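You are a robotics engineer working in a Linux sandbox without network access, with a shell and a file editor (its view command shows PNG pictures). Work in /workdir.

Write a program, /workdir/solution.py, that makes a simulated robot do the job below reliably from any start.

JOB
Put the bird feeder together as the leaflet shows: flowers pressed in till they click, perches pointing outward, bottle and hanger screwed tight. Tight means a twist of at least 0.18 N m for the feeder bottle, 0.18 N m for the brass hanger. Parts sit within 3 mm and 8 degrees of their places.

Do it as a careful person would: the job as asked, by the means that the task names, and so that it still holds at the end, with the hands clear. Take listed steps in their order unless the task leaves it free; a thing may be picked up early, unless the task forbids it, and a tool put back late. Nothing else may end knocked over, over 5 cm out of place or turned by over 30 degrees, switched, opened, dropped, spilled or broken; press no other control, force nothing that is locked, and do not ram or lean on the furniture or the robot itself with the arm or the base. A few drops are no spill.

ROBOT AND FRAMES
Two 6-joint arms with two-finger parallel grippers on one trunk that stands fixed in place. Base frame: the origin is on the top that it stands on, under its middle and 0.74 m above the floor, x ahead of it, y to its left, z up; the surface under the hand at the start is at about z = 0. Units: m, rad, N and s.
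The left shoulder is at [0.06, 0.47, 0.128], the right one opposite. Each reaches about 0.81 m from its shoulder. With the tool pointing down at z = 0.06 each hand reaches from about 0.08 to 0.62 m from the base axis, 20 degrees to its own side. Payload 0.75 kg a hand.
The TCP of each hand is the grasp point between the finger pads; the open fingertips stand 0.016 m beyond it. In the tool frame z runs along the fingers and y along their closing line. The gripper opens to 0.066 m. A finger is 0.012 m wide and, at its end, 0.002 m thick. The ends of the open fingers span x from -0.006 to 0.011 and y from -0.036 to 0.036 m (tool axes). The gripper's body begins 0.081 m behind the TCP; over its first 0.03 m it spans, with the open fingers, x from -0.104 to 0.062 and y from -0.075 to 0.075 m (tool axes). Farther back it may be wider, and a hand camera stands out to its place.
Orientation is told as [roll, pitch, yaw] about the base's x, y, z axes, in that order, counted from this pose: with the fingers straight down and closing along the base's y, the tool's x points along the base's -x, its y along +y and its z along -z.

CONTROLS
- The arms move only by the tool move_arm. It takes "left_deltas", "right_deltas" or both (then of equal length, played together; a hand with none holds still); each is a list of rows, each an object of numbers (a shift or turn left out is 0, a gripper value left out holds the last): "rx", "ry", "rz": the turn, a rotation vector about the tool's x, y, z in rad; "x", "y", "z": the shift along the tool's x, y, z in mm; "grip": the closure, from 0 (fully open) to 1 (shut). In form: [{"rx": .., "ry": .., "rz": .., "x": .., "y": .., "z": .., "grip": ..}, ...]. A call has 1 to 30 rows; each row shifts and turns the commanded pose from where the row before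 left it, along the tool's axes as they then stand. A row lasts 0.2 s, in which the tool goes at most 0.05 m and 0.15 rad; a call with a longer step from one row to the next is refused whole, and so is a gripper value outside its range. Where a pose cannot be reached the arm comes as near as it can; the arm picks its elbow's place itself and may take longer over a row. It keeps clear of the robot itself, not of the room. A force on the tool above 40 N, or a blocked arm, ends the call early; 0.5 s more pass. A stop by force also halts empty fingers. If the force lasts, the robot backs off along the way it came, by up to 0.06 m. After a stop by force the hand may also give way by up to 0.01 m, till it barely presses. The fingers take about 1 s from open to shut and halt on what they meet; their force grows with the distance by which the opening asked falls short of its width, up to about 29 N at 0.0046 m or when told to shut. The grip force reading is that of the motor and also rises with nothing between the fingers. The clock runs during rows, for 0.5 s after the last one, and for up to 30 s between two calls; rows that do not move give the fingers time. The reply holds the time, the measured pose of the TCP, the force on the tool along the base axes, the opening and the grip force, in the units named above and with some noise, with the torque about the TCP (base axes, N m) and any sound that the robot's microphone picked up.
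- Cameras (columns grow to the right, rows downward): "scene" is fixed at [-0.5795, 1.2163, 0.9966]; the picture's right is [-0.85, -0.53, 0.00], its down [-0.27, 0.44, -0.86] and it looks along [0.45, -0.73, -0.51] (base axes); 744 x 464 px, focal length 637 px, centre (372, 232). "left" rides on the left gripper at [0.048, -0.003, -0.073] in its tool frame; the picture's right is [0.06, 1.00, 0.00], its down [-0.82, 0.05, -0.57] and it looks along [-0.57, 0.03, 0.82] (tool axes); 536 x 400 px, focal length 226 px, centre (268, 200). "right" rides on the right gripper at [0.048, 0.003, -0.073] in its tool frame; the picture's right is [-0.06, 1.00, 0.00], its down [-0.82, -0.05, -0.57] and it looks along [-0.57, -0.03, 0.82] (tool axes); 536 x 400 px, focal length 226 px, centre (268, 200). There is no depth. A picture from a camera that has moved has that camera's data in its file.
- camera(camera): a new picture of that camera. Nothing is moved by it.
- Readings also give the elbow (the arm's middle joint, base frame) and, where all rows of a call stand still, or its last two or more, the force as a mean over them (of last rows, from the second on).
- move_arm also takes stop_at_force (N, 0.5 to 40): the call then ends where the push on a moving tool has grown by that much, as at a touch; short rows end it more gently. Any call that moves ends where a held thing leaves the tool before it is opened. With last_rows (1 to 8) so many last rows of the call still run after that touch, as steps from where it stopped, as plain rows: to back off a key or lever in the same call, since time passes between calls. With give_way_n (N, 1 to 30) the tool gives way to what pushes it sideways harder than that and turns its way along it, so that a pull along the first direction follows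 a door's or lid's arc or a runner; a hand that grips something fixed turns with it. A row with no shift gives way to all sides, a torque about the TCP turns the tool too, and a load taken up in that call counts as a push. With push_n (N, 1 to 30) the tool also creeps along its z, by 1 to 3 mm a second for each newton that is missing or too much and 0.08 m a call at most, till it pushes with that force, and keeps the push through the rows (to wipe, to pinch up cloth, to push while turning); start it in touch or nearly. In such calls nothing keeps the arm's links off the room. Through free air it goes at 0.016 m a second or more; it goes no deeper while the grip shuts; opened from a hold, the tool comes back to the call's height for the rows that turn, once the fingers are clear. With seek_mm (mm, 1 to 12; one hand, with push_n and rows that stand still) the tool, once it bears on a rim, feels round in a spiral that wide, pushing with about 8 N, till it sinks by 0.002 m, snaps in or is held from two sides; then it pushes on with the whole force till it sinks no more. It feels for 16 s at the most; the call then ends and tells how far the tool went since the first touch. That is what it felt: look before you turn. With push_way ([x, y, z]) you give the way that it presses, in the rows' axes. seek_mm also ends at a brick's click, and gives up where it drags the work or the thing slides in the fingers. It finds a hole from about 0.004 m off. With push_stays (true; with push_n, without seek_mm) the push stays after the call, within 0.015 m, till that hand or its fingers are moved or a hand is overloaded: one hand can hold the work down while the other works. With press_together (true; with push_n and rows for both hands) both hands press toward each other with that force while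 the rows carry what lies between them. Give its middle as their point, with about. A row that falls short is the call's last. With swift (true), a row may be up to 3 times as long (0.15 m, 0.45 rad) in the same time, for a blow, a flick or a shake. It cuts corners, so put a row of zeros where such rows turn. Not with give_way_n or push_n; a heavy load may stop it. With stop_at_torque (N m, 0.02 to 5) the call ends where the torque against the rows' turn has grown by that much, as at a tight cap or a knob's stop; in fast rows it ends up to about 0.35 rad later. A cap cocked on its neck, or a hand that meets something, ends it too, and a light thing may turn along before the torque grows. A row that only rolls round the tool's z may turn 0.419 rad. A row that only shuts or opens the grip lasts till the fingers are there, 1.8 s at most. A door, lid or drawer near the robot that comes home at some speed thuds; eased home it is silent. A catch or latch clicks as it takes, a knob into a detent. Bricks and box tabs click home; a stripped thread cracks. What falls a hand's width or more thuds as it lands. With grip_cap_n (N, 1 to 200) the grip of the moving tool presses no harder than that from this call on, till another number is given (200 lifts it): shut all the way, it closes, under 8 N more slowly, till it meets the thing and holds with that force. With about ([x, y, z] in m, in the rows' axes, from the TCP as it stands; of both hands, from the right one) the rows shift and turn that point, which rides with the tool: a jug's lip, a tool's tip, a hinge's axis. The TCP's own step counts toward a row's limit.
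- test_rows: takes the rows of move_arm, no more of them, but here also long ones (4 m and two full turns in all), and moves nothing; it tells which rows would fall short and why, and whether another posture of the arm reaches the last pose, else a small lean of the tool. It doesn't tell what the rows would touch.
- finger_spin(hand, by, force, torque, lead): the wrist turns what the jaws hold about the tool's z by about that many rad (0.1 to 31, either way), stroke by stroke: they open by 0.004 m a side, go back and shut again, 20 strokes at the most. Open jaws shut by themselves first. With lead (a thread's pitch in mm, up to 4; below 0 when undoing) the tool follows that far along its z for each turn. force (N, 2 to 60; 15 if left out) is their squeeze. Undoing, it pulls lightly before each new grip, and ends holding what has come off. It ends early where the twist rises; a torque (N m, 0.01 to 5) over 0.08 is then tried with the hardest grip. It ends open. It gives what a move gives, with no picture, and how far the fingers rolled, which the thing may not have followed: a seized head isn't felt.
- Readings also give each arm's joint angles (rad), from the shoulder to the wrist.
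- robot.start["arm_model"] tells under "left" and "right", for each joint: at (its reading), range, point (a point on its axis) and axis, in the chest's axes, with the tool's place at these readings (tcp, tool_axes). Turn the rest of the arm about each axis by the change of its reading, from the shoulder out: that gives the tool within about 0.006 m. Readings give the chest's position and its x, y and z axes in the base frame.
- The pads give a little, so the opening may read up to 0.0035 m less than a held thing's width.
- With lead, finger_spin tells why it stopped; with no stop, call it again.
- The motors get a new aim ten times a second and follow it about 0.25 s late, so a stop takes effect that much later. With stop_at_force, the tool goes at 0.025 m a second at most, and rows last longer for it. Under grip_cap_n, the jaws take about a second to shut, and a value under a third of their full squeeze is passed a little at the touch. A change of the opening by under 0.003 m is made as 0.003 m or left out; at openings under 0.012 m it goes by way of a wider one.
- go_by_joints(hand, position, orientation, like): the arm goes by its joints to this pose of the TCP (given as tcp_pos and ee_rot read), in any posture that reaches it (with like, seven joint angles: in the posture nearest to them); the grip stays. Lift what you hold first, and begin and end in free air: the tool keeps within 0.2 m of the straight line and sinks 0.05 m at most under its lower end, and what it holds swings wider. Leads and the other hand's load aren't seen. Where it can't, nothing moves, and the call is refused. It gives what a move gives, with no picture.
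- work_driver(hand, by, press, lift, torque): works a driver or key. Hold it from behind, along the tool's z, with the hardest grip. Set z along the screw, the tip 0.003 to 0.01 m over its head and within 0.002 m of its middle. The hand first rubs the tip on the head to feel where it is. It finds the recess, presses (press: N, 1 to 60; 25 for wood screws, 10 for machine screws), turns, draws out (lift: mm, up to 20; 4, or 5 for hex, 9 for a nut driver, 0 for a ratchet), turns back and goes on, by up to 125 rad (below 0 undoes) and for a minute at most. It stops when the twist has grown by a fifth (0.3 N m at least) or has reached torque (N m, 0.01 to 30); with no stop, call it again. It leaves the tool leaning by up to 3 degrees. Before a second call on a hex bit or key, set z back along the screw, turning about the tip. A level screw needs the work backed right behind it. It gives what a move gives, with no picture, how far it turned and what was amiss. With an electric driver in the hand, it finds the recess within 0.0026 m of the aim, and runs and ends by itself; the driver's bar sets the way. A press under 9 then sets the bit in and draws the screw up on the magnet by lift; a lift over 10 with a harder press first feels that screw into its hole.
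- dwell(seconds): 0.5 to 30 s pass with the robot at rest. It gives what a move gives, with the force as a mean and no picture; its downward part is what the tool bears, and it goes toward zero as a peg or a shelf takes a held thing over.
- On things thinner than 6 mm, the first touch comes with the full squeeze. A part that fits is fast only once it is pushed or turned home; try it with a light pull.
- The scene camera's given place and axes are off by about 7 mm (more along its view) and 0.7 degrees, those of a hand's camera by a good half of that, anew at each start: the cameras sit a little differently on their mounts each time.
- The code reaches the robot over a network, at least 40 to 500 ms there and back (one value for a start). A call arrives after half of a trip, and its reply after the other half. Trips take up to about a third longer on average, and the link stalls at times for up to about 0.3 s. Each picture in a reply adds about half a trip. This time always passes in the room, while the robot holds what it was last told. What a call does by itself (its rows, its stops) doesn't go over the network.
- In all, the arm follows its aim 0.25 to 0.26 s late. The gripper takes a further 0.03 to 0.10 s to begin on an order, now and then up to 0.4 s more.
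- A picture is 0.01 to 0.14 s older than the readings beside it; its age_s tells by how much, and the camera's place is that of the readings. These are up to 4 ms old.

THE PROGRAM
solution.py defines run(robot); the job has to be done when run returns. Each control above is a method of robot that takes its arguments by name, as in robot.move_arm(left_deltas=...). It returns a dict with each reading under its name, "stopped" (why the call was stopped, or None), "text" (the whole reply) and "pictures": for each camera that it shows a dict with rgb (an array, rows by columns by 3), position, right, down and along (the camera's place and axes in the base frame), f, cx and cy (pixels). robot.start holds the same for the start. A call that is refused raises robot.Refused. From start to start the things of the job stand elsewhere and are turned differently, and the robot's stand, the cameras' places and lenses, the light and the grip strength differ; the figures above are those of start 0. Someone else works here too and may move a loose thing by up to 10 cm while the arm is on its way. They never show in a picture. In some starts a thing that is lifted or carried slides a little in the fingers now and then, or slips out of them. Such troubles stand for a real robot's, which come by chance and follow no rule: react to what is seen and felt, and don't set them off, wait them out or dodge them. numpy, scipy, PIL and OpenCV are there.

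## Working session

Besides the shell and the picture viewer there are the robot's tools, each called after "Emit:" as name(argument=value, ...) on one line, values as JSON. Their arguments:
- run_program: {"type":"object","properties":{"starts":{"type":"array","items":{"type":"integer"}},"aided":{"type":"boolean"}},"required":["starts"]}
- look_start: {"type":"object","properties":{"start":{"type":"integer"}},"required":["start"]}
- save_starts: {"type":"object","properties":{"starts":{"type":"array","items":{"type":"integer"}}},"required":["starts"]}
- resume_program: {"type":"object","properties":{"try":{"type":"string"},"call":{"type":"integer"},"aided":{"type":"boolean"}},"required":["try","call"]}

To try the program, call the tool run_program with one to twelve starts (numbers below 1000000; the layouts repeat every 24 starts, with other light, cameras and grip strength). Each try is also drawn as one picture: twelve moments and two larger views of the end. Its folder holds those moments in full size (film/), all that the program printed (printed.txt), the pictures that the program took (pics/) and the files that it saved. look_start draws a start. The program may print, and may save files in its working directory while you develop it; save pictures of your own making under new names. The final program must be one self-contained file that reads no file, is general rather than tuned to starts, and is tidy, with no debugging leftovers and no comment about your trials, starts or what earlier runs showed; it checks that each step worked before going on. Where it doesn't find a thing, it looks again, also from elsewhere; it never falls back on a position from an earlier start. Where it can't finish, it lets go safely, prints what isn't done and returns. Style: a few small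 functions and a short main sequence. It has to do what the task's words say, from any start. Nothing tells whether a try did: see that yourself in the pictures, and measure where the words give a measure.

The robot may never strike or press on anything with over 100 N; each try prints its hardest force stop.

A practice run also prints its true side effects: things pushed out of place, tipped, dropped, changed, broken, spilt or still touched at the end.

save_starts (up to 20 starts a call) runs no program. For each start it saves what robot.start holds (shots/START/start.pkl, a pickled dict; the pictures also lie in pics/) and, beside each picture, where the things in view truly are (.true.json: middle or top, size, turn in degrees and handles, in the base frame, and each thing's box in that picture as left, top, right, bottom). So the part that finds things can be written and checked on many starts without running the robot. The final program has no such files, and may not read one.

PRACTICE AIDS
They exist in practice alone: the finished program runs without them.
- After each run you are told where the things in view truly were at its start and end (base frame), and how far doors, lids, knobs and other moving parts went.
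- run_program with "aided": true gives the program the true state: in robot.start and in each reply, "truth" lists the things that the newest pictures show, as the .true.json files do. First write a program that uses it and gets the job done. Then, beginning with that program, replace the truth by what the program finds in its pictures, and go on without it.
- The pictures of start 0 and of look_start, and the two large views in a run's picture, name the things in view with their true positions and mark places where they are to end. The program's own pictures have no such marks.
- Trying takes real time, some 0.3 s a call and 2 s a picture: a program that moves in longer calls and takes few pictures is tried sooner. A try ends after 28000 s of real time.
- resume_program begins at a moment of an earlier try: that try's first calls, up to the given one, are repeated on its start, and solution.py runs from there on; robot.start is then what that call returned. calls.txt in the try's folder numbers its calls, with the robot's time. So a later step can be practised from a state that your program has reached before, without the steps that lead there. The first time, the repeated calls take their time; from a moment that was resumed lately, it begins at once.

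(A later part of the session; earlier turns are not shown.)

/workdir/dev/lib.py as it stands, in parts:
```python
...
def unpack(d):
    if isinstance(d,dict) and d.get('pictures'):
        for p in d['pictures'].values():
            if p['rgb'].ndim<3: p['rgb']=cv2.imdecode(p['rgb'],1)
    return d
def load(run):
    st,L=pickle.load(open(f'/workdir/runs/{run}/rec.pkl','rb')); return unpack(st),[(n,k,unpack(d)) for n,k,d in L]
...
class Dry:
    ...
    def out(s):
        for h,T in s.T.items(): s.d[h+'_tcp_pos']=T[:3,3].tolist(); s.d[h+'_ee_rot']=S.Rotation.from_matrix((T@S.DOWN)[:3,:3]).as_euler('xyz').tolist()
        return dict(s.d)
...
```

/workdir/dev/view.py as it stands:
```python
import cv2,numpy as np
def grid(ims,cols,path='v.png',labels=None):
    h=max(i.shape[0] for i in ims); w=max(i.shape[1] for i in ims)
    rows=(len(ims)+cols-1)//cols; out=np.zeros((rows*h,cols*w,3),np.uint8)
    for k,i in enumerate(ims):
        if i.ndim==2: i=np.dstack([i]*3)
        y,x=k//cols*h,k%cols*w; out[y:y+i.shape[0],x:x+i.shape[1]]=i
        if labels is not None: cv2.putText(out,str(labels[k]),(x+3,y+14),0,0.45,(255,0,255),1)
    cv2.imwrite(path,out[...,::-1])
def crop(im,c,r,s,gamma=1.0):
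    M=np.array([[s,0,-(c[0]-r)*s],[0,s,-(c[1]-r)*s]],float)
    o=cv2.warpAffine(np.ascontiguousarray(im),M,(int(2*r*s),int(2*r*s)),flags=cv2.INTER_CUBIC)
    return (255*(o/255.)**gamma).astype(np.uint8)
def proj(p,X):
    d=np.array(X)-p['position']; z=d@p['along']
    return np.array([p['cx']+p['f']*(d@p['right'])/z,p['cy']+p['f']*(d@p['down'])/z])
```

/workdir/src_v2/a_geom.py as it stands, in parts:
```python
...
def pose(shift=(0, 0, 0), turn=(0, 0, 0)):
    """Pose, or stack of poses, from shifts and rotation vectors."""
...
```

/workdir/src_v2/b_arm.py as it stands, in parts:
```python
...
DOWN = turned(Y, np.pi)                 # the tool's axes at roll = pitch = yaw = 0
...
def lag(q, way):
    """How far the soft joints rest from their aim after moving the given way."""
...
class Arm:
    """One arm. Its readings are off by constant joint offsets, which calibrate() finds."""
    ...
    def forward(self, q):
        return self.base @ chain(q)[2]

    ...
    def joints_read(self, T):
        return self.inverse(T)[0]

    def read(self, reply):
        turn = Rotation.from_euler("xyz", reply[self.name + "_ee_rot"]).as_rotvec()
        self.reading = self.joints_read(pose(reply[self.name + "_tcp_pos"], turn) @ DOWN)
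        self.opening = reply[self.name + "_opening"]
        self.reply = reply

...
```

```bash
cd /workdir/dev; cat lib.py sol.py t1.py | head -80; python - <<'EOF'
from lib import *
st,L=pickle.load(open('/workdir/runs/023_start40/rec.pkl','rb'))
d=L[1220][2] if L[1220][0]=='camera' else None
for i in range(1215,1236):
    if L[i][0]=='camera':
        print(i+1,[t for t in L[i][2]['truth'] if 'moat' in t['name']])
EOF
```

```text
import glob,pickle,sys,os,cv2,numpy as np,types
cv2.setNumThreads(1)
np.set_printoptions(precision=3,suppress=True,linewidth=220)
sys.path.insert(0,'/workdir/dev')
from view import grid,crop
def source(): return ''.join(open(f).read() for f in sorted(glob.glob('/workdir/src/*.py')))
S=types.ModuleType('sol'); sys.modules['sol']=S; open('/tmp/sol_all.py','w').write(source()); S.say=print; exec(compile(source(),'/tmp/sol_all.py','exec'),S.__dict__)
def draw(pic,items,s=2,gamma=0.8,hidden=True):
    im=cv2.resize((255*(pic.rgb/255.)**gamma).astype(np.uint8),None,fx=s,fy=s,interpolation=cv2.INTER_CUBIC)
    if hidden:
        cs=cv2.findContours(cv2.resize(pic.hidden,None,fx=s,fy=s,interpolation=cv2.INTER_NEAREST),cv2.RETR_LIST,cv2.CHAIN_APPROX_SIMPLE)[0]; cv2.drawContours(im,cs,-1,(255,0,255),1)
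    for kind,T in items:
        for c,P,N in pic.expected_edges(kind,T):
            for u in (pic.project(P,T)[0]+.5)*s-.5:
                if abs(u).max()<1e4: cv2.circle(im,(int(round(u[0])),int(round(u[1]))),1 if s>1 else 0,(0,255,255) if c==kind.colour else (255,255,255),-1)
    return im
def unpack(d):
    if isinstance(d,dict) and d.get('pictures'):
        for p in d['pictures'].values():
            if p['rgb'].ndim<3: p['rgb']=cv2.imdecode(p['rgb'],1)
    return d
def load(run):
    st,L=pickle.load(open(f'/workdir/runs/{run}/rec.pkl','rb')); return unpack(st),[(n,k,unpack(d)) for n,k,d in L]
class End(BaseException): pass
class Replay:
    class Refused(Exception): pass
    def __init__(s,run): s.start,s.L=load(run); s.i=0
    def __getattr__(s,n):
        def g(**k):
            if s.i>=len(s.L) or s.L[s.i][0]!=n: raise End(s.i)
            d=s.L[s.i][2]; s.i+=1
            if isinstance(d,str): raise s.Refused(d)
            return d
        return g
class Dry:
    """kinematic stand-in that returns the start pictures"""
    class Refused(Exception): pass
    def __init__(s,start):
        s.start=start; s.d=dict(start,stopped=None); s.T={h:S.pose(start[h+'_tcp_pos'],S.Rotation.from_euler('xyz',start[h+'_ee_rot']).as_rotvec())@S.DOWN for h in('left','right')}; s.n=0
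    def out(s):
        for h,T in s.T.items(): s.d[h+'_tcp_pos']=T[:3,3].tolist(); s.d[h+'_ee_rot']=S.Rotation.from_matrix((T@S.DOWN)[:3,:3]).as_euler('xyz').tolist()
        return dict(s.d)
    def move_arm(s,**k):
        for h in s.T:
            for r in k.get(h+'_deltas',[]):
                t=np.array([r.get(a,0) for a in 'xyz'])/1000; v=[r.get('r'+a,0) for a in 'xyz']; assert np.linalg.norm(t)<=.05 and np.linalg.norm(v)<=.15,(t,v)
                s.T[h]=s.T[h]@S.pose(t,v); s.n+=1
        return s.out()
    def go_by_joints(s,hand,position,orientation,like): s.T[hand]=S.pose(position,S.Rotation.from_euler('xyz',orientation).as_rotvec())@S.DOWN; return s.out()
    def camera(s,camera): return s.start
import json
def truth(s):
    th=[]
    for c in ['scene','left','right']:
        for t in json.load(open(f'/workdir/shots/{s%24}/pics/000_{c}.true.json'))['things']:
            if not any(t['name']==u['name'] and t['centre']==u['centre'] for u in th): th.append(t)
    return th
def pictures_of(run,n=None):
    r=Replay(run); w=S.World(r); P=[]
    for name,k,d in r.L:
        if isinstance(d,str): continue
        if name=='camera':
            a=w.arms[k['camera']=='right']; P.append(S.Picture(a,d['pictures'][a.name]))
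            if len(P)==n: break
        else:
            for a in w.arms: a.read(d)
    return w,P
def prepared(s):
    w,P=pictures_of(f'008_start{s}',24); c,T,w.leaflet,w.holders=pickle.load(open(f'/tmp/cal{s}.pkl','rb')); w.dish=S.Part(S.DISH,T)
    for a,(o,m) in zip(w.arms,c): a.offset,a.mount=o,m
    for p in P: p.place()
    return w,P
from lib import *; from sol import *
import pickle
def ck(path, robot=None):
    u = pickle.Unpickler(open('/workdir/runs/'+path,'rb')); u.persistent_load=lambda p: robot if p[0]=='robot' else getattr(S,p[1]); return u.load()
if __name__=='__main__':
    st,L=load('014_start0'); ims=[]
    for name,n in (('held0',152),('held2',207),('held3',232),('held4',261),('held4',268),('held5',286),('held5',291),('held6',311),('held6',316),('held7',337)):
        _,(w,arm,seat)=ck(f'014_start0/ck_{name}.pkl')
1218 [{'name': 'green ant moat', 'centre': [0.189, 0.425, 0.011], 'size': [0.054, 0.054, 0.021], 'yaw': 76.0, 'tilt': 0, 'foot_top_z': [0.0, 0.021]}]
1221 [{'name': 'green ant moat', 'centre': [0.189, 0.425, 0.011], 'size': [0.054, 0.054, 0.021], 'yaw': 76.0, 'tilt': 0, 'foot_top_z': [0.0, 0.021]}]
1223 [{'name': 'green ant moat', 'centre': [0.189, 0.425, 0.011], 'size': [0.054, 0.054, 0.021], 'yaw': 76.0, 'tilt': 0, 'foot_top_z': [0.0, 0.021]}]
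1235 [{'name': 'green ant moat', 'centre': [0.251, -0.003, 0.214], 'size': [0.054, 0.054, 0.021], 'yaw': 172.0, 'tilt': 35, 'foot_top_z': [0.189, 0.239]}]cat: sol.py: No such file or directory
```

```bash
cd /workdir/dev; cat > lagchk.py <<'EOF'
# lagchk.py run hand from to : aim (integrated rows) against reading, in joints
from lib import *; from sol import *
def series(run,hand):
    run=os.path.basename(glob.glob(f'/workdir/runs/{run}*')[0])
    st,L=pickle.load(open(f'/workdir/runs/{run}/rec.pkl','rb')); unpack(st)
    R=types.SimpleNamespace(start=st); a=Arm(R,hand); T=None; out=[]
    for i,(n,k,d) in enumerate(L):
        if isinstance(d,str) or n=='camera': continue
        a.read(d)
        if n=='go_by_joints' and k['hand']==hand: T=pose(k['position'],Rotation.from_euler('xyz',k['orientation']).as_rotvec())@DOWN
        elif hand+'_deltas' in k and T is not None:
            for r in k[hand+'_deltas']: T=T@pose(np.array([r.get(x,0) for x in 'xyz'])/1000,[r.get('r'+x,0) for x in 'xyz'])
        else: continue
        if d['stopped']: T=a.forward(a.reading)
        out.append((i+1,len(k.get(hand+'_deltas',[])),a.joints_read(T),a.reading.copy(),np.array(d[hand+'_ft_force']),d['t'],a.forward(a.reading)[:3,3]))
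    return out
if __name__=='__main__':
    for n,rows,aim,q,F,t,p in series(sys.argv[1],sys.argv[2]):
        if int(sys.argv[3])<=n<=int(sys.argv[4]): print(n,rows,'q',q.round(2),'q-aim-sag',((q-aim-lag(q,0*q))*1000).round(0),'F',F,(p*1000).round(1))
EOF
python lagchk.py 023_start40 left 125 160; echo; python lagchk.py 023_start40 left 1029 1085; python lagchk.py 023_start40 left 1218 1250
```

```text
125 2 q [-1.11  0.46  1.41 -0.24  1.08 -2.34] q-aim-sag [-1.  1.  1.  1.  1. -1.] F [-3.4  5.  -4.2] [251.4  -7.2  88.3]
126 6 q [-1.13  0.35  1.35 -0.17  1.21 -2.68] q-aim-sag [-2.  4.  2.  0.  0. -2.] F [ 2.8 -6.5  1.1] [244.9   2.7 159.2]
128 7 q [-0.74  0.25  1.74 -0.28  0.98 -2.2 ] q-aim-sag [-0.  4. -4. -1.  2.  1.] F [ 5.6 -4.3  0.9] [354.3 135.8  90.5]
130 2 q [-0.75  0.25  1.74 -0.28  0.98 -2.21] q-aim-sag [-1.  4. -4.  1.  3. -2.] F [ 5.1 -4.8  0.8] [354.1 135.9  90.4]
131 22 q [-0.85  0.69  1.07 -0.08  1.64 -0.08] q-aim-sag [-2. -0. -1. -1.  3. -4.] F [-2.   1.5 -2.1] [363.8  98.8  72.4]
133 7 q [-0.85  0.69  1.16 -0.07  1.55 -0.07] q-aim-sag [-1.  3.  3.  0. -4. -4.] F [-5.   5.3 -3.7] [359.7 103.7  46.5]
134 4 q [-0.85  0.69  1.16 -0.07  1.55 -0.07] q-aim-sag [-0.  5. -2. -2. -1. -0.] F [ 10.8 -12.2   1.4] [359.9 102.8  47. ]
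135 6 q [-0.85  0.69  1.21 -0.07  1.51 -0.07] q-aim-sag [-1. -1.  1. -1.  1. -3.] F [ 3.7 -3.8 -0.4] [356.6 106.9  33.4]
136 2 q [-0.85  0.69  1.21 -0.07  1.51 -0.07] q-aim-sag [-1. -1.  0. -1.  2. -4.] F [-9.2 10.8  0.4] [356.6 106.7  33.7]
137 7 q [-0.85  0.67  1.19 -0.08  1.54 -0.07] q-aim-sag [-0.  4.  1. -3. -4. -2.] F [ 13.  -14.5   0.6] [356.2 106.5  46.3]
138 30 q [-1.15  0.46  1.36  0.12  1.14  2.34] q-aim-sag [ -1.  26. -15.   0.  11. -10.] F [  9.6 -20.5   0. ] [288.4   9.  102.5]
139 6 q [-1.16  0.47  1.42  0.13  1.05  2.42] q-aim-sag [-1. -1. -2.  1.  7. -6.] F [-4.8 13.7 -4.9] [285.6   7.5  79. ]
141 5 q [-1.16  0.48  1.43  0.13  1.03  2.42] q-aim-sag [-0.  4. -8. -4.  3.  3.] F [ 1.2 -4.1 -1.2] [285.7   5.5  73.3]
142 4 q [-1.16  0.48  1.43  0.13  1.03  2.42] q-aim-sag [-0. -1.  0. -0. -7. -0.] F [-0.2  2.2 -2.4] [285.6   5.6  73.4]
143 4 q [-1.16  0.48  1.42  0.13  1.04  2.41] q-aim-sag [-1.  0. -4.  0.  8. -5.] F [-4.6 13.3 -3.9] [285.6   7.4  74. ]
144 2 q [-1.16  0.48  1.43  0.13  1.03  2.4 ] q-aim-sag [ -1. -19. -10.  -4.   2.   2.] F [-0.8  0.   4.2] [285.8   6.3  72.2]
145 2 q [-1.16  0.49  1.43  0.13  1.03  2.41] q-aim-sag [ -0. -16. -10.  -6.   8.   5.] F [-1.5  2.7  4. ] [285.3   7.4  68.7]
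146 2 q [-1.16  0.49  1.43  0.13  1.03  2.41] q-aim-sag [ -1. -16. -13.  -6.  12.   6.] F [ 0.2 -0.7  5.4] [285.3   7.1  67.9]
147 2 q [-1.16  0.49  1.43  0.14  1.03  2.4 ] q-aim-sag [  0. -18. -13.  -2.  12.   5.] F [ 2.4 -3.5  6.9] [286.3   7.5  66.8]
148 2 q [-1.16  0.49  1.43  0.14  1.03  2.4 ] q-aim-sag [ -0. -19. -19.  -2.  18.   6.] F [ 0.9 -1.2  8.5] [286.5   6.9  66.6]
149 2 q [-1.16  0.49  1.43  0.14  1.02  2.4 ] q-aim-sag [  0. -22. -17.  -3.  17.   6.] F [ 1.4 -1.1 10. ] [286.3   7.1  65.6]
150 2 q [-1.16  0.49  1.44  0.14  1.01  2.4 ] q-aim-sag [ -0. -24. -16.  -2.  17.   6.] F [ 1.9 -3.4 13.9] [286.5   7.2  64.6]
151 2 q [-1.16  0.49  1.44  0.14  1.01  2.4 ] q-aim-sag [  1. -26. -16.  -5.  17.  10.] F [ 0.4 -1.8 12.6] [286.7   7.2  63.3]
152 2 q [-1.16  0.49  1.44  0.14  1.01  2.4 ] q-aim-sag [  1. -28. -17.  -4.  18.  10.] F [ 0.4 -1.7 15.4] [286.7   6.9  62.8]
153 2 q [-1.16  0.49  1.44  0.14  1.    2.4 ] q-aim-sag [  0. -30. -18.  -3.  20.   9.] F [ 0.7 -0.2 16.9] [286.8   6.8  62.4]
154 4 q [-1.16  0.49  1.45  0.14  1.    2.39] q-aim-sag [ -1. -48. -29.  13. -14.  -4.] F [ 4.  -2.5 15.1] [286.5   7.   61.7]
155 5 q [-1.16  0.5   1.45  0.14  1.    2.39] q-aim-sag [  0. -59. -36.  15. -20.   0.] F [  7.4 -15.8  25.2] [285.7   8.3  57.8]
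156 2 q [-1.16  0.5   1.44  0.13  1.01  2.39] q-aim-sag [ 0.  0. -8. -5. 13.  0.] F [-7.4 15.9 -5. ] [285.4   8.3  59.3]
157 2 q [-1.16  0.5   1.44  0.13  1.01  2.39] q-aim-sag [ 0.  0. -9. -2. 14. -1.] F [-3.4  9.6 -2.1] [285.8   8.2  59.7]
158 7 q [-1.18  0.44  1.41  0.13  1.11  2.39] q-aim-sag [ -4.   9. -10.  -0.   6.  -2.] F [ 0.2 -1.6 -2.5] [275.5  10.6  96.3]
160 2 q [-1.18  0.44  1.41  0.13  1.11  2.39] q-aim-sag [ -3.   9. -10.  -1.   6.  -4.] F [ 1.3 -3.7 -0.4] [275.6  10.6  96.6]

1032 2 q [-0.   -0.37  1.68 -0.05  1.83 -0.  ] q-aim-sag [-15.  -6. -18.   3.  20. -13.] F [-2.1  0.  -4.1] [297.  460.  307.6]
1034 20 q [-1.35  0.24  1.8  -0.05  1.1  -0.05] q-aim-sag [ -8.   4. -26.   1.  22. -16.] F [ 1.4 -2.   1. ] [137.4  81.5  67. ]
1036 7 q [-1.35  0.27  1.87 -0.06  0.99 -0.08] q-aim-sag [ -8.   2. -26.  -1.  24. -10.] F [ 0.2 -0.3 -0.8] [138.2  82.7  42.3]
1037 4 q [-1.35  0.27  1.87 -0.06  0.98 -0.08] q-aim-sag [ -8.  -0. -22.   0.  16. -11.] F [ 0.4 -3.  -0.6] [138.3  82.6  41.8]
1038 4 q [-1.35  0.27  1.87 -0.06  0.99 -0.08] q-aim-sag [ -7.  -1. -19.  -1.  19. -11.] F [-1.7  4.5 -2.2] [138.4  84.1  41.3]
1039 4 q [-1.34  0.27  1.87 -0.06  0.98 -0.07] q-aim-sag [ -2.  -1. -17.  -3.  16.  -2.] F [-1.5  6.5 -3.8] [139.7  84.6  40.8]
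1040 8 q [-1.35  0.3   1.89 -0.05  0.94 -0.08] q-aim-sag [ -6.  -0. -21.   1.  24. -10.] F [ 1.2 -2.5 -0.7] [139.4  84.   25.4]
1041 4 q [-1.35  0.3   1.89 -0.05  0.93 -0.08] q-aim-sag [ -7.  -1. -17.   2.  16. -10.] F [ 1.6 -0.9 -1.2] [139.4  83.9  24.8]
1042 4 q [-1.35  0.3   1.89 -0.05  0.93 -0.08] q-aim-sag [ -6.  -1. -15.  -0.  15.  -7.] F [ 0.5  2.9 -4.2] [139.2  84.4  24.3]
1043 2 q [-1.35  0.3   1.89 -0.05  0.93 -0.08] q-aim-sag [ -8.  -0. -17.   4.  17. -15.] F [ 0.9  0.1 -0.9] [139.   84.2  24.5]
1044 7 q [-1.35  0.27  1.85 -0.05  1.   -0.09] q-aim-sag [ -4.   5. -20.  -1.  20.  -7.] F [ 2.9 -8.3 -0.9] [138.   81.1  42.5]
1045 30 q [-1.2   0.69  0.94 -0.06  1.51  2.31] q-aim-sag [ -8.  -5. -32.   1.  23. -15.] F [-10.5  25.7  -5.5] [242.6 -34.6 105.9]
1046 4 q [-1.2   0.7   1.   -0.05  1.44  2.31] q-aim-sag [ -5.   9. -37.   1.  30.  -5.] F [-7.1 17.2 -4.8] [242.9 -34.4  83.3]
1048 6 q [-1.2   0.7   1.02 -0.06  1.42  2.33] q-aim-sag [ -4.   8. -33.   3.  23.  -8.] F [ 2.8 -6.4  0.9] [243.2 -34.   77.8]
1049 4 q [-1.2   0.7   1.   -0.06  1.45  2.33] q-aim-sag [ -3.  -0. -33.  -0.  26.  -7.] F [-3.9 12.5 -1.6] [243.2 -33.3  83.5]
1050 4 q [-1.2   0.7   1.01 -0.06  1.44  2.33] q-aim-sag [ -2.  -0. -31.  -1.  21.  -6.] F [-3.1 10.6 -2.2] [243.5 -33.9  81.2]
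1051 4 q [-1.2   0.7   1.01 -0.06  1.44  2.33] q-aim-sag [ -2.   0. -31.  -0.  26.  -6.] F [-4.5 13.2 -2.7] [243.5 -33.4  80.8]
1052 4 q [-1.2   0.7   1.01 -0.06  1.44  2.33] q-aim-sag [ -2.   0. -31.  -1.  24.  -3.] F [-4.5 14.2 -2.2] [243.4 -33.8  80.8]
1053 4 q [-1.2   0.7   1.01 -0.06  1.43  2.33] q-aim-sag [ -3.  -1. -24.  -0.  18.  -7.] F [-8.  21.9 -4.2] [243.3 -33.4  79.5]
1054 4 q [-1.2   0.7   1.01 -0.06  1.43  2.33] q-aim-sag [ -3.  -0. -25.  -0.  20.  -7.] F [-8.3 21.  -5.1] [243.4 -33.4  79.3]
1055 4 q [-1.2   0.7   1.01 -0.06  1.43  2.33] q-aim-sag [ -2.   0. -24.   1.  19.  -6.] F [-7.  20.9 -5. ] [243.8 -33.   78.5]
1056 4 q [-1.2   0.7   1.01 -0.06  1.43  2.33] q-aim-sag [ -2.   0. -21.  -1.  18.  -2.] F [-6.3 20.  -5.6] [243.  -32.9  78. ]
1057 2 q [-1.2   0.71  1.01 -0.06  1.43  2.33] q-aim-sag [ -2. -12. -21.   0.  19.  -2.] F [-8.6 23.9 -3.6] [242.7 -33.5  74.9]
1058 2 q [-1.2   0.71  1.   -0.06  1.44  2.32] q-aim-sag [ -4.  -6. -28.   1.  24.  -4.] F [-6.9 19.  -1.3] [242.2 -33.9  71.7]
1059 2 q [-1.2   0.71  1.   -0.05  1.43  2.32] q-aim-sag [ -4.  -8. -33.   2.  29.  -4.] F [-3.6  9.3  1. ] [242.3 -34.2  71.7]
1060 2 q [-1.2   0.72  1.   -0.06  1.43  2.32] q-aim-sag [ -4.  -8. -37.   1.  32.  -4.] F [-3.6 10.3  2.1] [242.5 -34.6  71.1]
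1061 5 q [-1.2   0.7   1.02 -0.06  1.42  2.33] q-aim-sag [ -5.  11. -25.   0.  20.  -8.] F [ 0.3 -0.5 -2.7] [242.3 -33.3  76.8]
1062 6 q [-1.2   0.69  1.   -0.06  1.44  2.32] q-aim-sag [ -5.  11. -36.   0.  25. -12.] F [-4.4 11.1 -4.6] [242.4 -34.4  83.1]
1064 6 q [-1.2   0.7   1.01 -0.06  1.42  2.33] q-aim-sag [ -5.   9. -38.   1.  26. -12.] F [ 0.5 -3.2  1. ] [242.7 -34.9  79. ]
1065 4 q [-1.2   0.7   1.   -0.06  1.44  2.33] q-aim-sag [ -5.  -1. -29.  -1.  22. -10.] F [-8.4 23.1 -4.1] [242.2 -33.8  82.5]
1066 4 q [-1.2   0.7   1.   -0.06  1.44  2.33] q-aim-sag [ -3.   1. -37.  -0.  27. -12.] F [-6.4 15.9 -2.9] [243.5 -34.2  82.1]
1067 4 q [-1.2   0.7   1.01 -0.06  1.43  2.33] q-aim-sag [ -4.   1. -31.   2.  21.  -5.] F [-6.1 13.6 -3. ] [243.6 -33.9  80.5]
1068 4 q [-1.2   0.7   1.01 -0.06  1.43  2.32] q-aim-sag [ -4.   0. -30.   0.  19.  -6.] F [ 4.1 -9.5  3.2] [243.5 -34.   80.4]
1069 4 q [-1.2   0.7   1.02 -0.06  1.43  2.33] q-aim-sag [ -4.  -0. -19.   0.  12.  -9.] F [-7.7 16.3 -4.6] [243.3 -32.9  77.7]
1070 4 q [-1.2   0.71  1.   -0.06  1.45  2.33] q-aim-sag [ -2.   8. -36.  -1.  28.  -9.] F [-7.4 21.5 -6. ] [243.9 -32.9  77.7]
1071 4 q [-1.2   0.7   1.03 -0.06  1.41  2.33] q-aim-sag [ -3.  16. -32.   2.  21.  -3.] F [-2.7  7.9 -4.9] [243.6 -32.8  72. ]
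1072 4 q [-1.2   0.7   1.02 -0.06  1.43  2.33] q-aim-sag [ -3.   4. -24.   0.  18.  -5.] F [-6.7 18.5 -6.1] [243.2 -32.6  76. ]
1073 2 q [-1.2   0.71  1.01 -0.06  1.43  2.33] q-aim-sag [ -2. -11. -29.   0.  23.  -2.] F [-2.   6.6  3. ] [243.5 -33.1  73.6]
1074 2 q [-1.2   0.71  1.02 -0.06  1.42  2.33] q-aim-sag [ -2. -12. -30.   0.  23.  -2.] F [0.5 2.3 4.7] [243.6 -33.6  72.5]
1075 2 q [-1.2   0.71  1.02 -0.06  1.42  2.33] q-aim-sag [ -4. -12. -34.   0.  24.  -1.] F [ 0.5 -1.2  5. ] [243.2 -34.6  71.5]
1076 2 q [-1.2   0.71  1.02 -0.05  1.41  2.33] q-aim-sag [ -4. -12. -36.   1.  23.  -2.] F [ 2.1 -4.5  6.9] [243.6 -35.   70. ]
1077 2 q [-1.2   0.71  1.02 -0.05  1.41  2.33] q-aim-sag [ -4. -11. -38.   1.  24.  -4.] F [ 1.6 -5.   6.5] [243.5 -35.3  68. ]
1078 2 q [-1.2   0.71  1.02 -0.05  1.4   2.33] q-aim-sag [ -4. -13. -39.   1.  27.  -4.] F [ 3.9 -7.8 10. ] [243.4 -35.1  67.4]
1079 2 q [-1.2   0.71  1.03 -0.06  1.4   2.33] q-aim-sag [ -4. -13. -42.   0.  29.  -4.] F [ 3.4 -7.6  9.2] [243.4 -35.7  66.7]
1080 2 q [-1.2   0.71  1.03 -0.06  1.39  2.33] q-aim-sag [ -4. -17. -38.   0.  25.  -3.] F [ 1.5 -1.4  9.8] [243.5 -35.6  65.2]
1081 2 q [-1.2   0.71  1.03 -0.06  1.39  2.32] q-aim-sag [ -4. -18. -42.   0.  30.  -8.] F [ 2.  -3.7  9. ] [243.6 -35.7  64.9]
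1082 2 q [-1.2   0.71  1.03 -0.06  1.39  2.33] q-aim-sag [ -3. -18. -46.   0.  34.  -8.] F [-0.2  1.6 10.6] [243.9 -35.8  64.2]
1083 6 q [-1.2   0.69  1.04 -0.07  1.41  2.33] q-aim-sag [ -6.  14. -23.  -1.  18. -12.] F [-0.5  1.6 -4.8] [241.4 -32.2  73.6]
1084 8 q [-1.2   0.69  1.02 -0.06  1.43  2.33] q-aim-sag [ -3.  14. -35.  -0.  23.  -6.] F [  5.9 -13.    2. ] [242.5 -33.2  81. ]
1220 10 q [-0.21 -0.41  2.4  -0.11  1.39 -0.21] q-aim-sag [-25. -15. -16.  -7.  25. -30.] F [ 5.2 -1.8  2.2] [211.9 414.3 110.3]
1222 6 q [-0.29 -0.07  2.36 -0.08  1.37 -0.04] q-aim-sag [-17. -18.  -8. -11.  25. -19.] F [-0.2  1.1 -0.7] [212.7 407.3  61.7]
1224 7 q [-0.29 -0.05  2.43 -0.09  1.28 -0.04] q-aim-sag [-19. -21. -11.  -9.  25. -17.] F [-2.  -0.2  0.9] [203.3 410.2  41. ]
1225 4 q [-0.29 -0.05  2.43 -0.09  1.28 -0.04] q-aim-sag [-19. -17.  -9.  -9.  23. -16.] F [-1.2 -0.6 -1.9] [202.6 410.5  40.1]
1226 4 q [-0.29 -0.05  2.43 -0.08  1.28 -0.03] q-aim-sag [-16. -20.  -5.  -7.  23. -14.] F [-5.7  1.8 -3. ] [201.6 411.5  40. ]
1227 4 q [-0.29 -0.04  2.43 -0.08  1.28 -0.03] q-aim-sag [-16. -18.  -3.  -8.  20. -13.] F [-7.4  2.5 -4.3] [201.1 411.6  39.3]
1228 8 q [-0.29 -0.02  2.47 -0.09  1.22 -0.04] q-aim-sag [-21. -18.  -9.  -9.  25. -16.] F [ 6.2 -2.6 -1.8] [194.2 412.6  26. ]
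1229 4 q [-0.29 -0.02  2.47 -0.09  1.22 -0.04] q-aim-sag [-19. -24.  -2. -10.  18. -16.] F [-5.2  1.4 -0.9] [193.8 412.7  25.6]
1230 4 q [-0.29 -0.02  2.47 -0.09  1.22 -0.04] q-aim-sag [-19. -19.  -4.  -8.  21. -16.] F [-3.5  0.8 -5. ] [193.9 413.1  25.3]
1231 2 q [-0.29 -0.02  2.47 -0.09  1.22 -0.04] q-aim-sag [-19. -18.  -5.  -8.  21. -15.] F [ 2.6 -0.5 -0.1] [194.1 413.1  25.4]
1232 7 q [-0.31 -0.08  2.45 -0.09  1.3  -0.05] q-aim-sag [-19. -17.  -6.  -4.  20. -12.] F [ 0.7  1.1 -4.9] [192.2 409.7  45.3]
1233 30 q [-1.06  0.19  1.41 -0.36  1.11 -2.51] q-aim-sag [ -3.  -5. -26.  10.  23. -19.] F [-7.2 15.8 -6. ] [250.9   4.1 233.1]
1234 3 q [-1.06  0.19  1.41 -0.36  1.11 -2.51] q-aim-sag [ -6.  13. -34.   6.  20. -23.] F [ 2.  -3.8  1.2] [251.    3.8 233.5]
1236 16 q [-1.    0.13  1.81 -1.37  0.57 -1.6 ] q-aim-sag [ -8.   6. -30.  34.  -6. -47.] F [ 4.9 -4.1  0.6] [257.9 -30.3 226.3]
1237 4 q [-1.    0.13  1.81 -1.37  0.56 -1.6 ] q-aim-sag [ -5.   8. -29.  35.  -3. -44.] F [ 0.8 -1.1 -2.3] [258.4 -29.6 224.9]
1238 4 q [-1.    0.13  1.82 -1.37  0.56 -1.6 ] q-aim-sag [ -4.   7. -24.  37.  -3. -48.] F [ 1.1  0.6 -2.8] [258.1 -28.5 223. ]
1239 4 q [-1.    0.13  1.82 -1.38  0.56 -1.59] q-aim-sag [ -5.   4. -23.  28.  -2. -35.] F [ 3.2 -1.  -0.3] [257.5 -28.5 224.8]
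1240 4 q [-1.    0.13  1.82 -1.37  0.56 -1.6 ] q-aim-sag [ -8.   5. -23.  36.  -6. -44.] F [ 0.6  2.9 -3.8] [256.5 -28.9 224.2]
1241 4 q [-1.    0.13  1.82 -1.38  0.56 -1.59] q-aim-sag [ -8.   6. -23.  33.  -4. -40.] F [-3.9  1.6 -3.8] [257.  -28.7 224.4]
1242 4 q [-0.99  0.13  1.8  -1.3   0.58 -1.67] q-aim-sag [ -6.   0. -22.  43.  -5. -58.] F [-5.1 10.1 -5. ] [257.7 -27.  226.1]
1243 4 q [-0.99  0.13  1.81 -1.37  0.58 -1.6 ] q-aim-sag [ -8.   1. -29.  29.  -6. -40.] F [-0.3 -2.2  1.6] [258.4 -28.6 229.2]
1244 4 q [-0.99  0.13  1.81 -1.32  0.58 -1.65] q-aim-sag [ -5.   1. -21.  40.  -1. -52.] F [-4.9 10.  -4.7] [257.  -26.9 225.1]
1245 2 q [-1.    0.13  1.81 -1.31  0.57 -1.67] q-aim-sag [ -7. -12. -17.  25.  -4. -37.] F [-6.9 14.4 -2.4] [257.  -28.4 222.2]
1246 2 q [-1.    0.14  1.81 -1.32  0.57 -1.66] q-aim-sag [ -7. -11. -22.  28.  -2. -41.] F [-3.9  9.2  1. ] [257.3 -29.1 221.7]
1247 2 q [-1.    0.14  1.8  -1.33  0.57 -1.65] q-aim-sag [ -7. -11. -27.  31.  -1. -45.] F [-1.9  4.4  3.1] [257.6 -29.9 221.6]
1248 4 q [-1.    0.13  1.81 -1.37  0.57 -1.6 ] q-aim-sag [-10.  10. -25.  31.  -8. -37.] F [ 0.2 -1.5 -0.8] [257.5 -29.6 225.8]
1249 7 q [-0.94  0.02  1.94 -1.39  0.62 -1.55] q-aim-sag [-11.   7. -29.  26.  -5. -41.] F [ 5.4 -5.4  3. ] [255.5  11.2 232.7]
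```

```bash
cd /workdir/dev; python lagchk.py 023_start40 left 160 470 | awk '{print}' | cut -c1-150 | sed -n '1,400p' | awk 'NR%3==0 || ($1>338 && $1<352) || ($1>385 && $1<398)' | head -130
```

```text
163 2 q [-0.7  -0.41  2.47  0.24  1.07  1.51] q-aim-sag [ -7.   1. -12.  -5.   9.  -1.] F [ 2.7 -0.6 -2. ] [242.6 370.5  89.8]
167 30 q [-1.3   0.52  1.08  0.2   1.5   1.74] q-aim-sag [  1. -15.   2.  -2.  -2.  -6.] F [-6.6 23.7 -7.2] [233.1 -11.  156.1]
172 2 q [-0.39  0.25  1.74  0.23  1.07  1.45] q-aim-sag [-4.  5. -7. -1.  3.  0.] F [ 5.  -2.9 -1.7] [467.  344.5  86.6]
176 4 q [-0.23  0.6   1.32 -0.04  1.5   0.06] q-aim-sag [-2.  0. -2.  1.  4. -1.] F [-14.3   4.9  -4.2] [492.7 361.3  48.9]
179 2 q [-0.23  0.6   1.37 -0.04  1.44  0.06] q-aim-sag [-3. -0. -2.  1.  3. -1.] F [-8.6  2.2 -0.2] [488.9 361.6  33.3]
183 5 q [-1.16  0.68  1.06 -0.16  1.64 -0.38] q-aim-sag [ -1.   2. -19.  -0.   8.  -1.] F [  6.1 -13.2   4.5] [226.7  13.5  80.4]
186 4 q [-1.16  0.7   1.04 -0.16  1.66 -0.38] q-aim-sag [ -0.   5. -16.  -0.   9.  -1.] F [-3.3 10.4 -2.6] [226.2  14.5  78.4]
189 4 q [-1.16  0.69  1.06 -0.16  1.63 -0.38] q-aim-sag [ -1.  14. -16.  -0.   6.  -3.] F [  8.7 -20.6   2.4] [225.9  14.1  73. ]
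192 2 q [-1.16  0.7   1.06 -0.16  1.63 -0.38] q-aim-sag [ -0. -15. -21.  -1.   7.  -6.] F [ 1.9 -4.5  5.5] [226.2  13.6  72.1]
195 4 q [-1.16  0.7   1.03 -0.16  1.66 -0.38] q-aim-sag [ -1.  10. -13.   1.   5.  -1.] F [  5.2 -11.4   1.3] [226.5  13.   79.6]
199 4 q [-1.16  0.69  1.05 -0.16  1.65 -0.37] q-aim-sag [ -2.   2. -17.  -0.  15.   1.] F [-10.5  18.8  -4.8] [225.3  15.5  78.3]
202 4 q [-1.15  0.69  1.07 -0.16  1.63 -0.38] q-aim-sag [ -0.  12. -13.   0.   7.   0.] F [ 0.7  0.1 -2.8] [226.5  16.4  73.5]
205 2 q [-1.15  0.69  1.08 -0.16  1.62 -0.38] q-aim-sag [ -0. -17. -12.   0.   2.  -5.] F [ 4.3 -6.   5.8] [226.3  16.2  72.8]
208 2 q [-1.16  0.69  1.09 -0.16  1.61 -0.38] q-aim-sag [ -2. -19. -18.  -0.  11.  -6.] F [ 1.5 -3.9  9. ] [225.4  16.   69.9]
211 2 q [-1.16  0.69  1.09 -0.16  1.6  -0.37] q-aim-sag [ -2. -25. -21.  -0.  16.  -6.] F [-6.5 16.   7.8] [225.4  15.8  67.4]
214 4 q [-1.16  0.7   1.1  -0.16  1.59 -0.37] q-aim-sag [ -1. -35. -33. -10.  21.  -3.] F [ 2.2 -1.9 19.2] [225.3  15.9  62.2]
217 7 q [-1.15  0.72  0.92 -0.16  1.75 -0.38] q-aim-sag [ -1.  10. -20.  -1.   8.  -5.] F [  4.9 -11.5   2.9] [232.9   6.7 102.6]
251 12 q [-0.33 -0.14  2.24 -0.14  1.29 -0.29] q-aim-sag [ -7.  -0. -13.  -1.   6.  -6.] F [ 1.4 -0.3  1.6] [268.5 371.3  90.2]
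256 7 q [-1.02 -0.29  2.65  0.56  0.92 -2.05] q-aim-sag [ -7.  -0. -14.  -9.  11.  -1.] F [0.8 3.1 0. ] [222.  366.7  39.1]
259 4 q [-1.02 -0.29  2.65  0.56  0.92 -2.04] q-aim-sag [ -6.  -0. -10.  -8.   8.   5.] F [-1.5  0.6 -3.8] [222.5 367.9  38.8]
262 4 q [-0.97 -0.24  2.67  0.6   0.86 -2.06] q-aim-sag [ -7. -10.  -9. -14.  17.  10.] F [-3.2  1.7 -0.6] [228.5 374.1  25.9]
265 30 q [-1.23  0.03  1.94  0.4   0.98  0.58] q-aim-sag [ -2. -11.  -9.  -2.  23.  -8.] F [-4.5 12.9 -1.3] [251.6 127.1 125.7]
269 4 q [-1.4   0.42  1.59  0.39  0.76  2.24] q-aim-sag [ -3.   3. -13.  -8.  16.  10.] F [-0.4  4.8 -2.6] [199.3 -38.1  71.6]
272 4 q [-1.4   0.42  1.61  0.4   0.74  2.23] q-aim-sag [ -3.   2. -12.  -6.  15.   5.] F [-1.4 10.3 -5.1] [199.2 -37.   70.4]
275 2 q [-1.4   0.42  1.61  0.4   0.73  2.23] q-aim-sag [ -3. -17. -23. -14.  18.  15.] F [-0.9  1.2  8.1] [199.5 -38.   66.5]
278 2 q [-1.4   0.43  1.62  0.41  0.72  2.22] q-aim-sag [ -3. -24. -26. -15.  21.  17.] F [-0.8 -1.2 10.9] [199.8 -38.5  64.7]
281 6 q [-1.4   0.4   1.6   0.39  0.75  2.24] q-aim-sag [ -3.  -1. -24. -10.  25.   7.] F [-1.4  9.7 -2.6] [198.7 -39.6  82. ]
285 4 q [-1.41  0.43  1.58  0.39  0.77  2.22] q-aim-sag [ -1.   2. -16. -10.  17.   7.] F [-2.1 13.2 -3.9] [199.2 -39.9  72.3]
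288 4 q [-1.41  0.42  1.59  0.4   0.75  2.22] q-aim-sag [ -1.   3. -17. -17.  16.  17.] F [-1.6 11.  -4. ] [198.5 -39.8  71.4]
291 2 q [-1.41  0.43  1.59  0.4   0.75  2.21] q-aim-sag [ -2. -16. -24. -12.  14.  11.] F [ 0.7 -3.8  6.4] [199.2 -40.2  69. ]
294 2 q [-1.4   0.43  1.6   0.41  0.74  2.21] q-aim-sag [ -0. -21. -24. -14.  19.  17.] F [-1.4 -1.9 11.2] [200.  -39.5  65.6]
298 7 q [-1.41  0.42  1.6   0.41  0.74  2.2 ] q-aim-sag [ -0.   7. -27.  -9.  18.  11.] F [  1.7 -12.9   1.2] [198.9 -41.6  73.7]
301 4 q [-1.41  0.43  1.58  0.39  0.77  2.22] q-aim-sag [ -1.   5. -21. -14.  21.  12.] F [-1.4 12.4 -3.9] [197.4 -40.3  72.6]
304 4 q [-1.41  0.42  1.59  0.4   0.75  2.21] q-aim-sag [ -1.   3. -14.  -6.  14.   3.] F [-0.1  3.2 -0.4] [197.9 -39.3  70.6]
307 2 q [-1.41  0.42  1.61  0.42  0.72  2.19] q-aim-sag [ -1. -18. -25. -13.  18.  15.] F [ 0.7 -3.3  6.8] [198.  -41.2  68.9]
310 2 q [-1.41  0.43  1.61  0.43  0.71  2.18] q-aim-sag [ -2. -20. -31. -12.  22.  16.] F [-0.7 -2.4 10.4] [198.1 -42.7  66.1]
314 6 q [-1.41  0.43  1.59  0.4   0.74  2.21] q-aim-sag [ -1.   6. -25. -13.  19.  15.] F [  0.2 -10.    1.5] [198.4 -43.   72.8]
317 4 q [-1.41  0.44  1.57  0.39  0.79  2.22] q-aim-sag [ -2.   3. -15. -10.  14.  10.] F [-2.  10.1 -3.9] [197.6 -40.7  71.2]
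320 4 q [-1.41  0.43  1.59  0.42  0.75  2.19] q-aim-sag [ -1.   3. -14.  -8.  13.   7.] F [-1.7 10.9 -4.2] [198.7 -40.2  69.6]
323 2 q [-1.41  0.43  1.6   0.43  0.74  2.18] q-aim-sag [ -0. -17. -27.  -9.  24.   9.] F [-0.6  3.   8.6] [199.9 -40.4  65.9]
326 6 q [-1.41  0.41  1.59  0.4   0.76  2.22] q-aim-sag [ -4.   3. -24. -11.  17.  12.] F [  0.6 -10.6   1.9] [198.4 -42.1  80.5]
330 4 q [-1.41  0.43  1.58  0.39  0.77  2.21] q-aim-sag [ -1.   5. -16. -17.  18.  17.] F [-1.5  9.4 -2.8] [198.1 -40.   70.6]
333 4 q [-1.41  0.44  1.57  0.39  0.79  2.2 ] q-aim-sag [ -0.   5. -18. -11.  19.  12.] F [0.2 0.9 0.3] [199.3 -40.3  70.9]
336 2 q [-1.41  0.43  1.6   0.42  0.75  2.17] q-aim-sag [ -2. -14. -26.  -9.  22.   7.] F [ 0.5 -0.2  5.7] [199.7 -40.2  69.6]
339 2 q [-1.41  0.43  1.6   0.43  0.73  2.16] q-aim-sag [ -2. -16. -28.  -8.  23.   9.] F [ 0.4 -4.7  8.7] [199.8 -40.6  65.3]
340 2 q [-1.41  0.44  1.6   0.43  0.73  2.16] q-aim-sag [ -3. -18. -31. -10.  28.   9.] F [-0.3 -0.3  9.3] [199.9 -40.7  65. ]
341 2 q [-1.41  0.43  1.6   0.44  0.73  2.16] q-aim-sag [ -3. -22. -30.  -9.  26.  10.] F [-0.4  0.2 11.5] [199.9 -41.   64.7]
342 4 q [-1.41  0.44  1.61  0.43  0.73  2.15] q-aim-sag [ -3. -42. -42.   9.  -2.   3.] F [  2.5 -11.1  14.7] [198.1 -38.6  61.1]
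343 5 q [-1.42  0.44  1.61  0.43  0.74  2.15] q-aim-sag [ -4. -59. -56.  17.  -7.   5.] F [  2.8 -15.4  23.7] [196.3 -36.5  59.3]
344 6 q [-1.42  0.44  1.62  0.42  0.75  2.15] q-aim-sag [ -7. -72. -58.  15. -10.   2.] F [  0.8 -18.3  28.1] [191.3 -32.7  56. ]
345 3 q [-1.43  0.45  1.62  0.41  0.76  2.15] q-aim-sag [ -5.  23. -16. -15.  28.   9.] F [-1.   2.1 -6.7] [188.5 -29.3  45.6]
347 30 q [-1.16 -0.13  2.11  0.42  1.09 -0.17] q-aim-sag [ -8.  20. -32. -10.  16.  10.] F [  5.6 -14.3  -1.4] [251.8 207.3 129.4]
348 25 q [-0.99 -0.32  2.63  0.54  0.96 -2.  ] q-aim-sag [-13.  -9. -20. -16.  24.   3.] F [ 0.3 -1.4  2.5] [226.5 370.5  49.3]
350 6 q [-0.99 -0.28  2.65  0.57  0.91 -2.04] q-aim-sag [-15. -11. -19. -15.  28.   3.] F [1.7 0.  2.9] [226.7 371.2  37.9]
351 9 q [-0.99 -0.25  2.67  0.59  0.86 -2.08] q-aim-sag [-14. -15. -15. -20.  24.   8.] F [ 1.7  2.2 -1.1] [226.3 371.5  27.6]
353 7 q [-1.1  -0.37  2.59  0.48  1.07 -2.03] q-aim-sag [ -8.  -3. -17. -15.  22.   7.] F [-1.7  0.2 -6.5] [208.9 357.8  65.5]
360 9 q [-0.15 -0.26  2.35 -0.27  1.21 -0.46] q-aim-sag [-14. -10. -15.   4.  19. -22.] F [ 5.2 -0.7  3.2] [262.6 387.4  92.7]
365 7 q [-0.21 -0.03  2.36 -0.39  1.2   2.61] q-aim-sag [-10. -16. -10.  -1.  16. -15.] F [-0.7  1.2 -1.2] [242.5 360.1  48.6]
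368 4 q [-0.21 -0.02  2.36 -0.38  1.2   2.6 ] q-aim-sag [-12.  -4.  -9.   0.  14. -22.] F [ 5.4  0.3 -4.9] [241.4 360.   45.7]
371 4 q [-0.22  0.    2.4  -0.4   1.13  2.62] q-aim-sag [-10. -10.  -8.   0.  17. -19.] F [ 5.9  0.2 -4.1] [235.7 357.6  31.6]
374 22 q [-1.36  0.39  1.61  0.27  0.68  2.53] q-aim-sag [ -3.   2. -25.  -6.  24.  -0.] F [ 0.9 -7.7  2.7] [203.8 -45.7  82.2]
378 4 q [-1.36  0.41  1.61  0.25  0.68  2.54] q-aim-sag [ -2.  -0. -12. -12.  17.   8.] F [-2.1  6.  -2.9] [201.4 -42.5  73.8]
381 2 q [-1.36  0.4   1.63  0.27  0.66  2.53] q-aim-sag [ -2. -19. -20. -12.  22.   7.] F [-0.1  1.   4.7] [202.  -42.1  72.5]
384 2 q [-1.36  0.41  1.63  0.28  0.64  2.52] q-aim-sag [ -3. -18. -24.  -9.  22.   5.] F [ 1.1 -4.8  6.8] [202.4 -43.2  67.6]
386 2 q [-1.36  0.41  1.64  0.29  0.64  2.51] q-aim-sag [ -3. -23. -22.  -8.  24.   5.] F [ 1.  -1.   9.3] [202.8 -42.6  65.5]
387 2 q [-1.36  0.41  1.64  0.28  0.63  2.51] q-aim-sag [ -2. -25. -24. -13.  26.  12.] F [-0.3 -0.4  9.8] [202.9 -43.   65.2]
388 4 q [-1.36  0.42  1.64  0.28  0.65  2.51] q-aim-sag [ -6. -47. -38.   1.   1.   7.] F [ 1.2 -8.2 15.2] [200.4 -39.4  61.5]
389 5 q [-1.37  0.42  1.64  0.27  0.66  2.5 ] q-aim-sag [ -6. -64. -51.  10. -12.   2.] F [  4.  -20.7  25. ] [198.5 -36.8  59.9]
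390 6 q [-1.38  0.43  1.67  0.26  0.7   2.51] q-aim-sag [-12. -57. -36.   1.   1.  11.] F [ -0.1 -12.3  24. ] [189.9 -22.6  39.8]
391 2 q [-1.38  0.43  1.67  0.26  0.7   2.51] q-aim-sag [ -3.  -0. -10.  -5.  17.   4.] F [-2.1  9.5 -4.4] [190.  -22.2  40.3]
393 24 q [-0.23 -0.08  2.37 -0.39  1.23  2.57] q-aim-sag [-14. -18. -12.  -1.  18. -19.] F [ 4.3 -0.6  2.2] [235.3 356.   57.9]
395 6 q [-0.23 -0.05  2.39 -0.39  1.18  2.59] q-aim-sag [-14. -24.  -3.   0.  14. -21.] F [-1.9 -1.  -0.1] [234.  356.9  45.3]
396 9 q [-0.23 -0.02  2.4  -0.4   1.14  2.6 ] q-aim-sag [-15. -23.  -5.   3.  13. -23.] F [-0.9  0.   0.1] [234.9 357.   35. ]
397 2 q [-0.23 -0.02  2.4  -0.4   1.14  2.6 ] q-aim-sag [-15. -23.  -5.   3.  13. -23.] F [-0.9 -0.5 -2. ] [234.9 357.   35.1]
398 7 q [-0.19 -0.09  2.31 -0.36  1.3   2.56] q-aim-sag [-11. -12.  -7.   1.  14. -18.] F [-0.6 -0.8 -4.2] [249.4 364.3  74.3]
404 14 q [-0.19 -0.53  2.56 -0.34  1.08 -1.24] q-aim-sag [-18. -13. -18.   8.  23. -32.] F [ 6.6 -1.5  2.8] [225.9 378.   94.8]
409 8 q [-1.05 -0.33  2.66  0.57  0.91 -1.98] q-aim-sag [-18. -17. -21. -25.  37.   7.] F [-1.8  2.9  3.5] [221.9 360.3  43.9]
412 4 q [-1.04 -0.32  2.66  0.57  0.9  -1.98] q-aim-sag [-15. -11. -16. -23.  29.  11.] F [ 3.8 -1.8 -5. ] [221.3 361.7  41.6]
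415 4 q [-1.   -0.27  2.68  0.62  0.82 -2.01] q-aim-sag [-12. -17. -14. -28.  31.  16.] F [ 1.9 -1.8 -2.6] [228.7 366.3  27.9]
418 30 q [-1.22 -0.02  1.98  0.34  0.95  0.66] q-aim-sag [ -6. -19.  -4.  -1.  22. -10.] F [-4.3 12.8 -2.1] [242.9 130.  130.8]
422 4 q [-1.36  0.4   1.6   0.27  0.7   2.51] q-aim-sag [ -1.  -3. -16. -11.  26.   8.] F [-1.3 13.7 -3.5] [201.8 -43.1  79.1]
425 4 q [-1.37  0.4   1.6   0.27  0.7   2.5 ] q-aim-sag [ -2.  -2. -17. -11.  25.   8.] F [-2.9 13.2 -4.3] [201.7 -43.4  79.8]
428 4 q [-1.37  0.4   1.61  0.3   0.68  2.48] q-aim-sag [ -4.  -0. -17.  -0.  25.  -5.] F [-2.8 13.  -3. ] [202.5 -44.4  78. ]
431 2 q [-1.37  0.41  1.61  0.29  0.68  2.49] q-aim-sag [ -3. -17. -21. -10.  27.   8.] F [-0.8  4.9  4.9] [202.3 -44.7  74.4]
434 2 q [-1.37  0.42  1.61  0.3   0.67  2.48] q-aim-sag [ -4. -17. -26. -10.  27.   9.] F [ 1.1 -3.5  6. ] [202.5 -46.2  70.5]
437 5 q [-1.37  0.41  1.58  0.29  0.7   2.5 ] q-aim-sag [ -4.   7. -21. -14.  24.  12.] F [-1.9  7.2 -6. ] [201.8 -50.4  81.9]
441 4 q [-1.37  0.4   1.61  0.28  0.69  2.49] q-aim-sag [ -5.   2. -18.  -7.  26.   5.] F [-0.6  2.2 -0.9] [200.4 -44.7  77.5]
444 4 q [-1.37  0.4   1.61  0.29  0.69  2.48] q-aim-sag [ -5.   0. -17.  -8.  22.   3.] F [-3.1 10.4 -4.3] [200.7 -43.8  76.5]
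447 4 q [-1.37  0.4   1.63  0.29  0.67  2.49] q-aim-sag [ -4.   3. -16.  -6.  25.   5.] F [-0.7  6.8 -2.9] [201.9 -42.2  73.4]
450 2 q [-1.37  0.41  1.63  0.29  0.66  2.48] q-aim-sag [ -4. -17. -27.  -4.  26.   4.] F [ 1.4 -2.5  7.7] [202.7 -43.4  70.6]
453 2 q [-1.36  0.41  1.64  0.3   0.64  2.48] q-aim-sag [ -2. -26. -24.  -6.  24.   5.] F [-0.1 -3.2  9.7] [203.1 -43.   67.9]
456 4 q [-1.37  0.41  1.64  0.3   0.64  2.46] q-aim-sag [ -6. -46. -40.   1.   1.  -1.] F [  1.8 -13.8  16.4] [201.3 -40.3  62.6]
459 3 q [-1.37  0.41  1.65  0.29  0.65  2.47] q-aim-sag [ -4.  -1. -15.  -8.  21.   3.] F [-1.1  4.2 -0.7] [198.4 -35.9  58.5]
464 30 q [-0.38 -0.18  1.68  0.04  1.53  0.66] q-aim-sag [-16.  18. -27.   3.  18.  -4.] F [12.  -5.2  3. ] [367.1 357.5 255.8]
```

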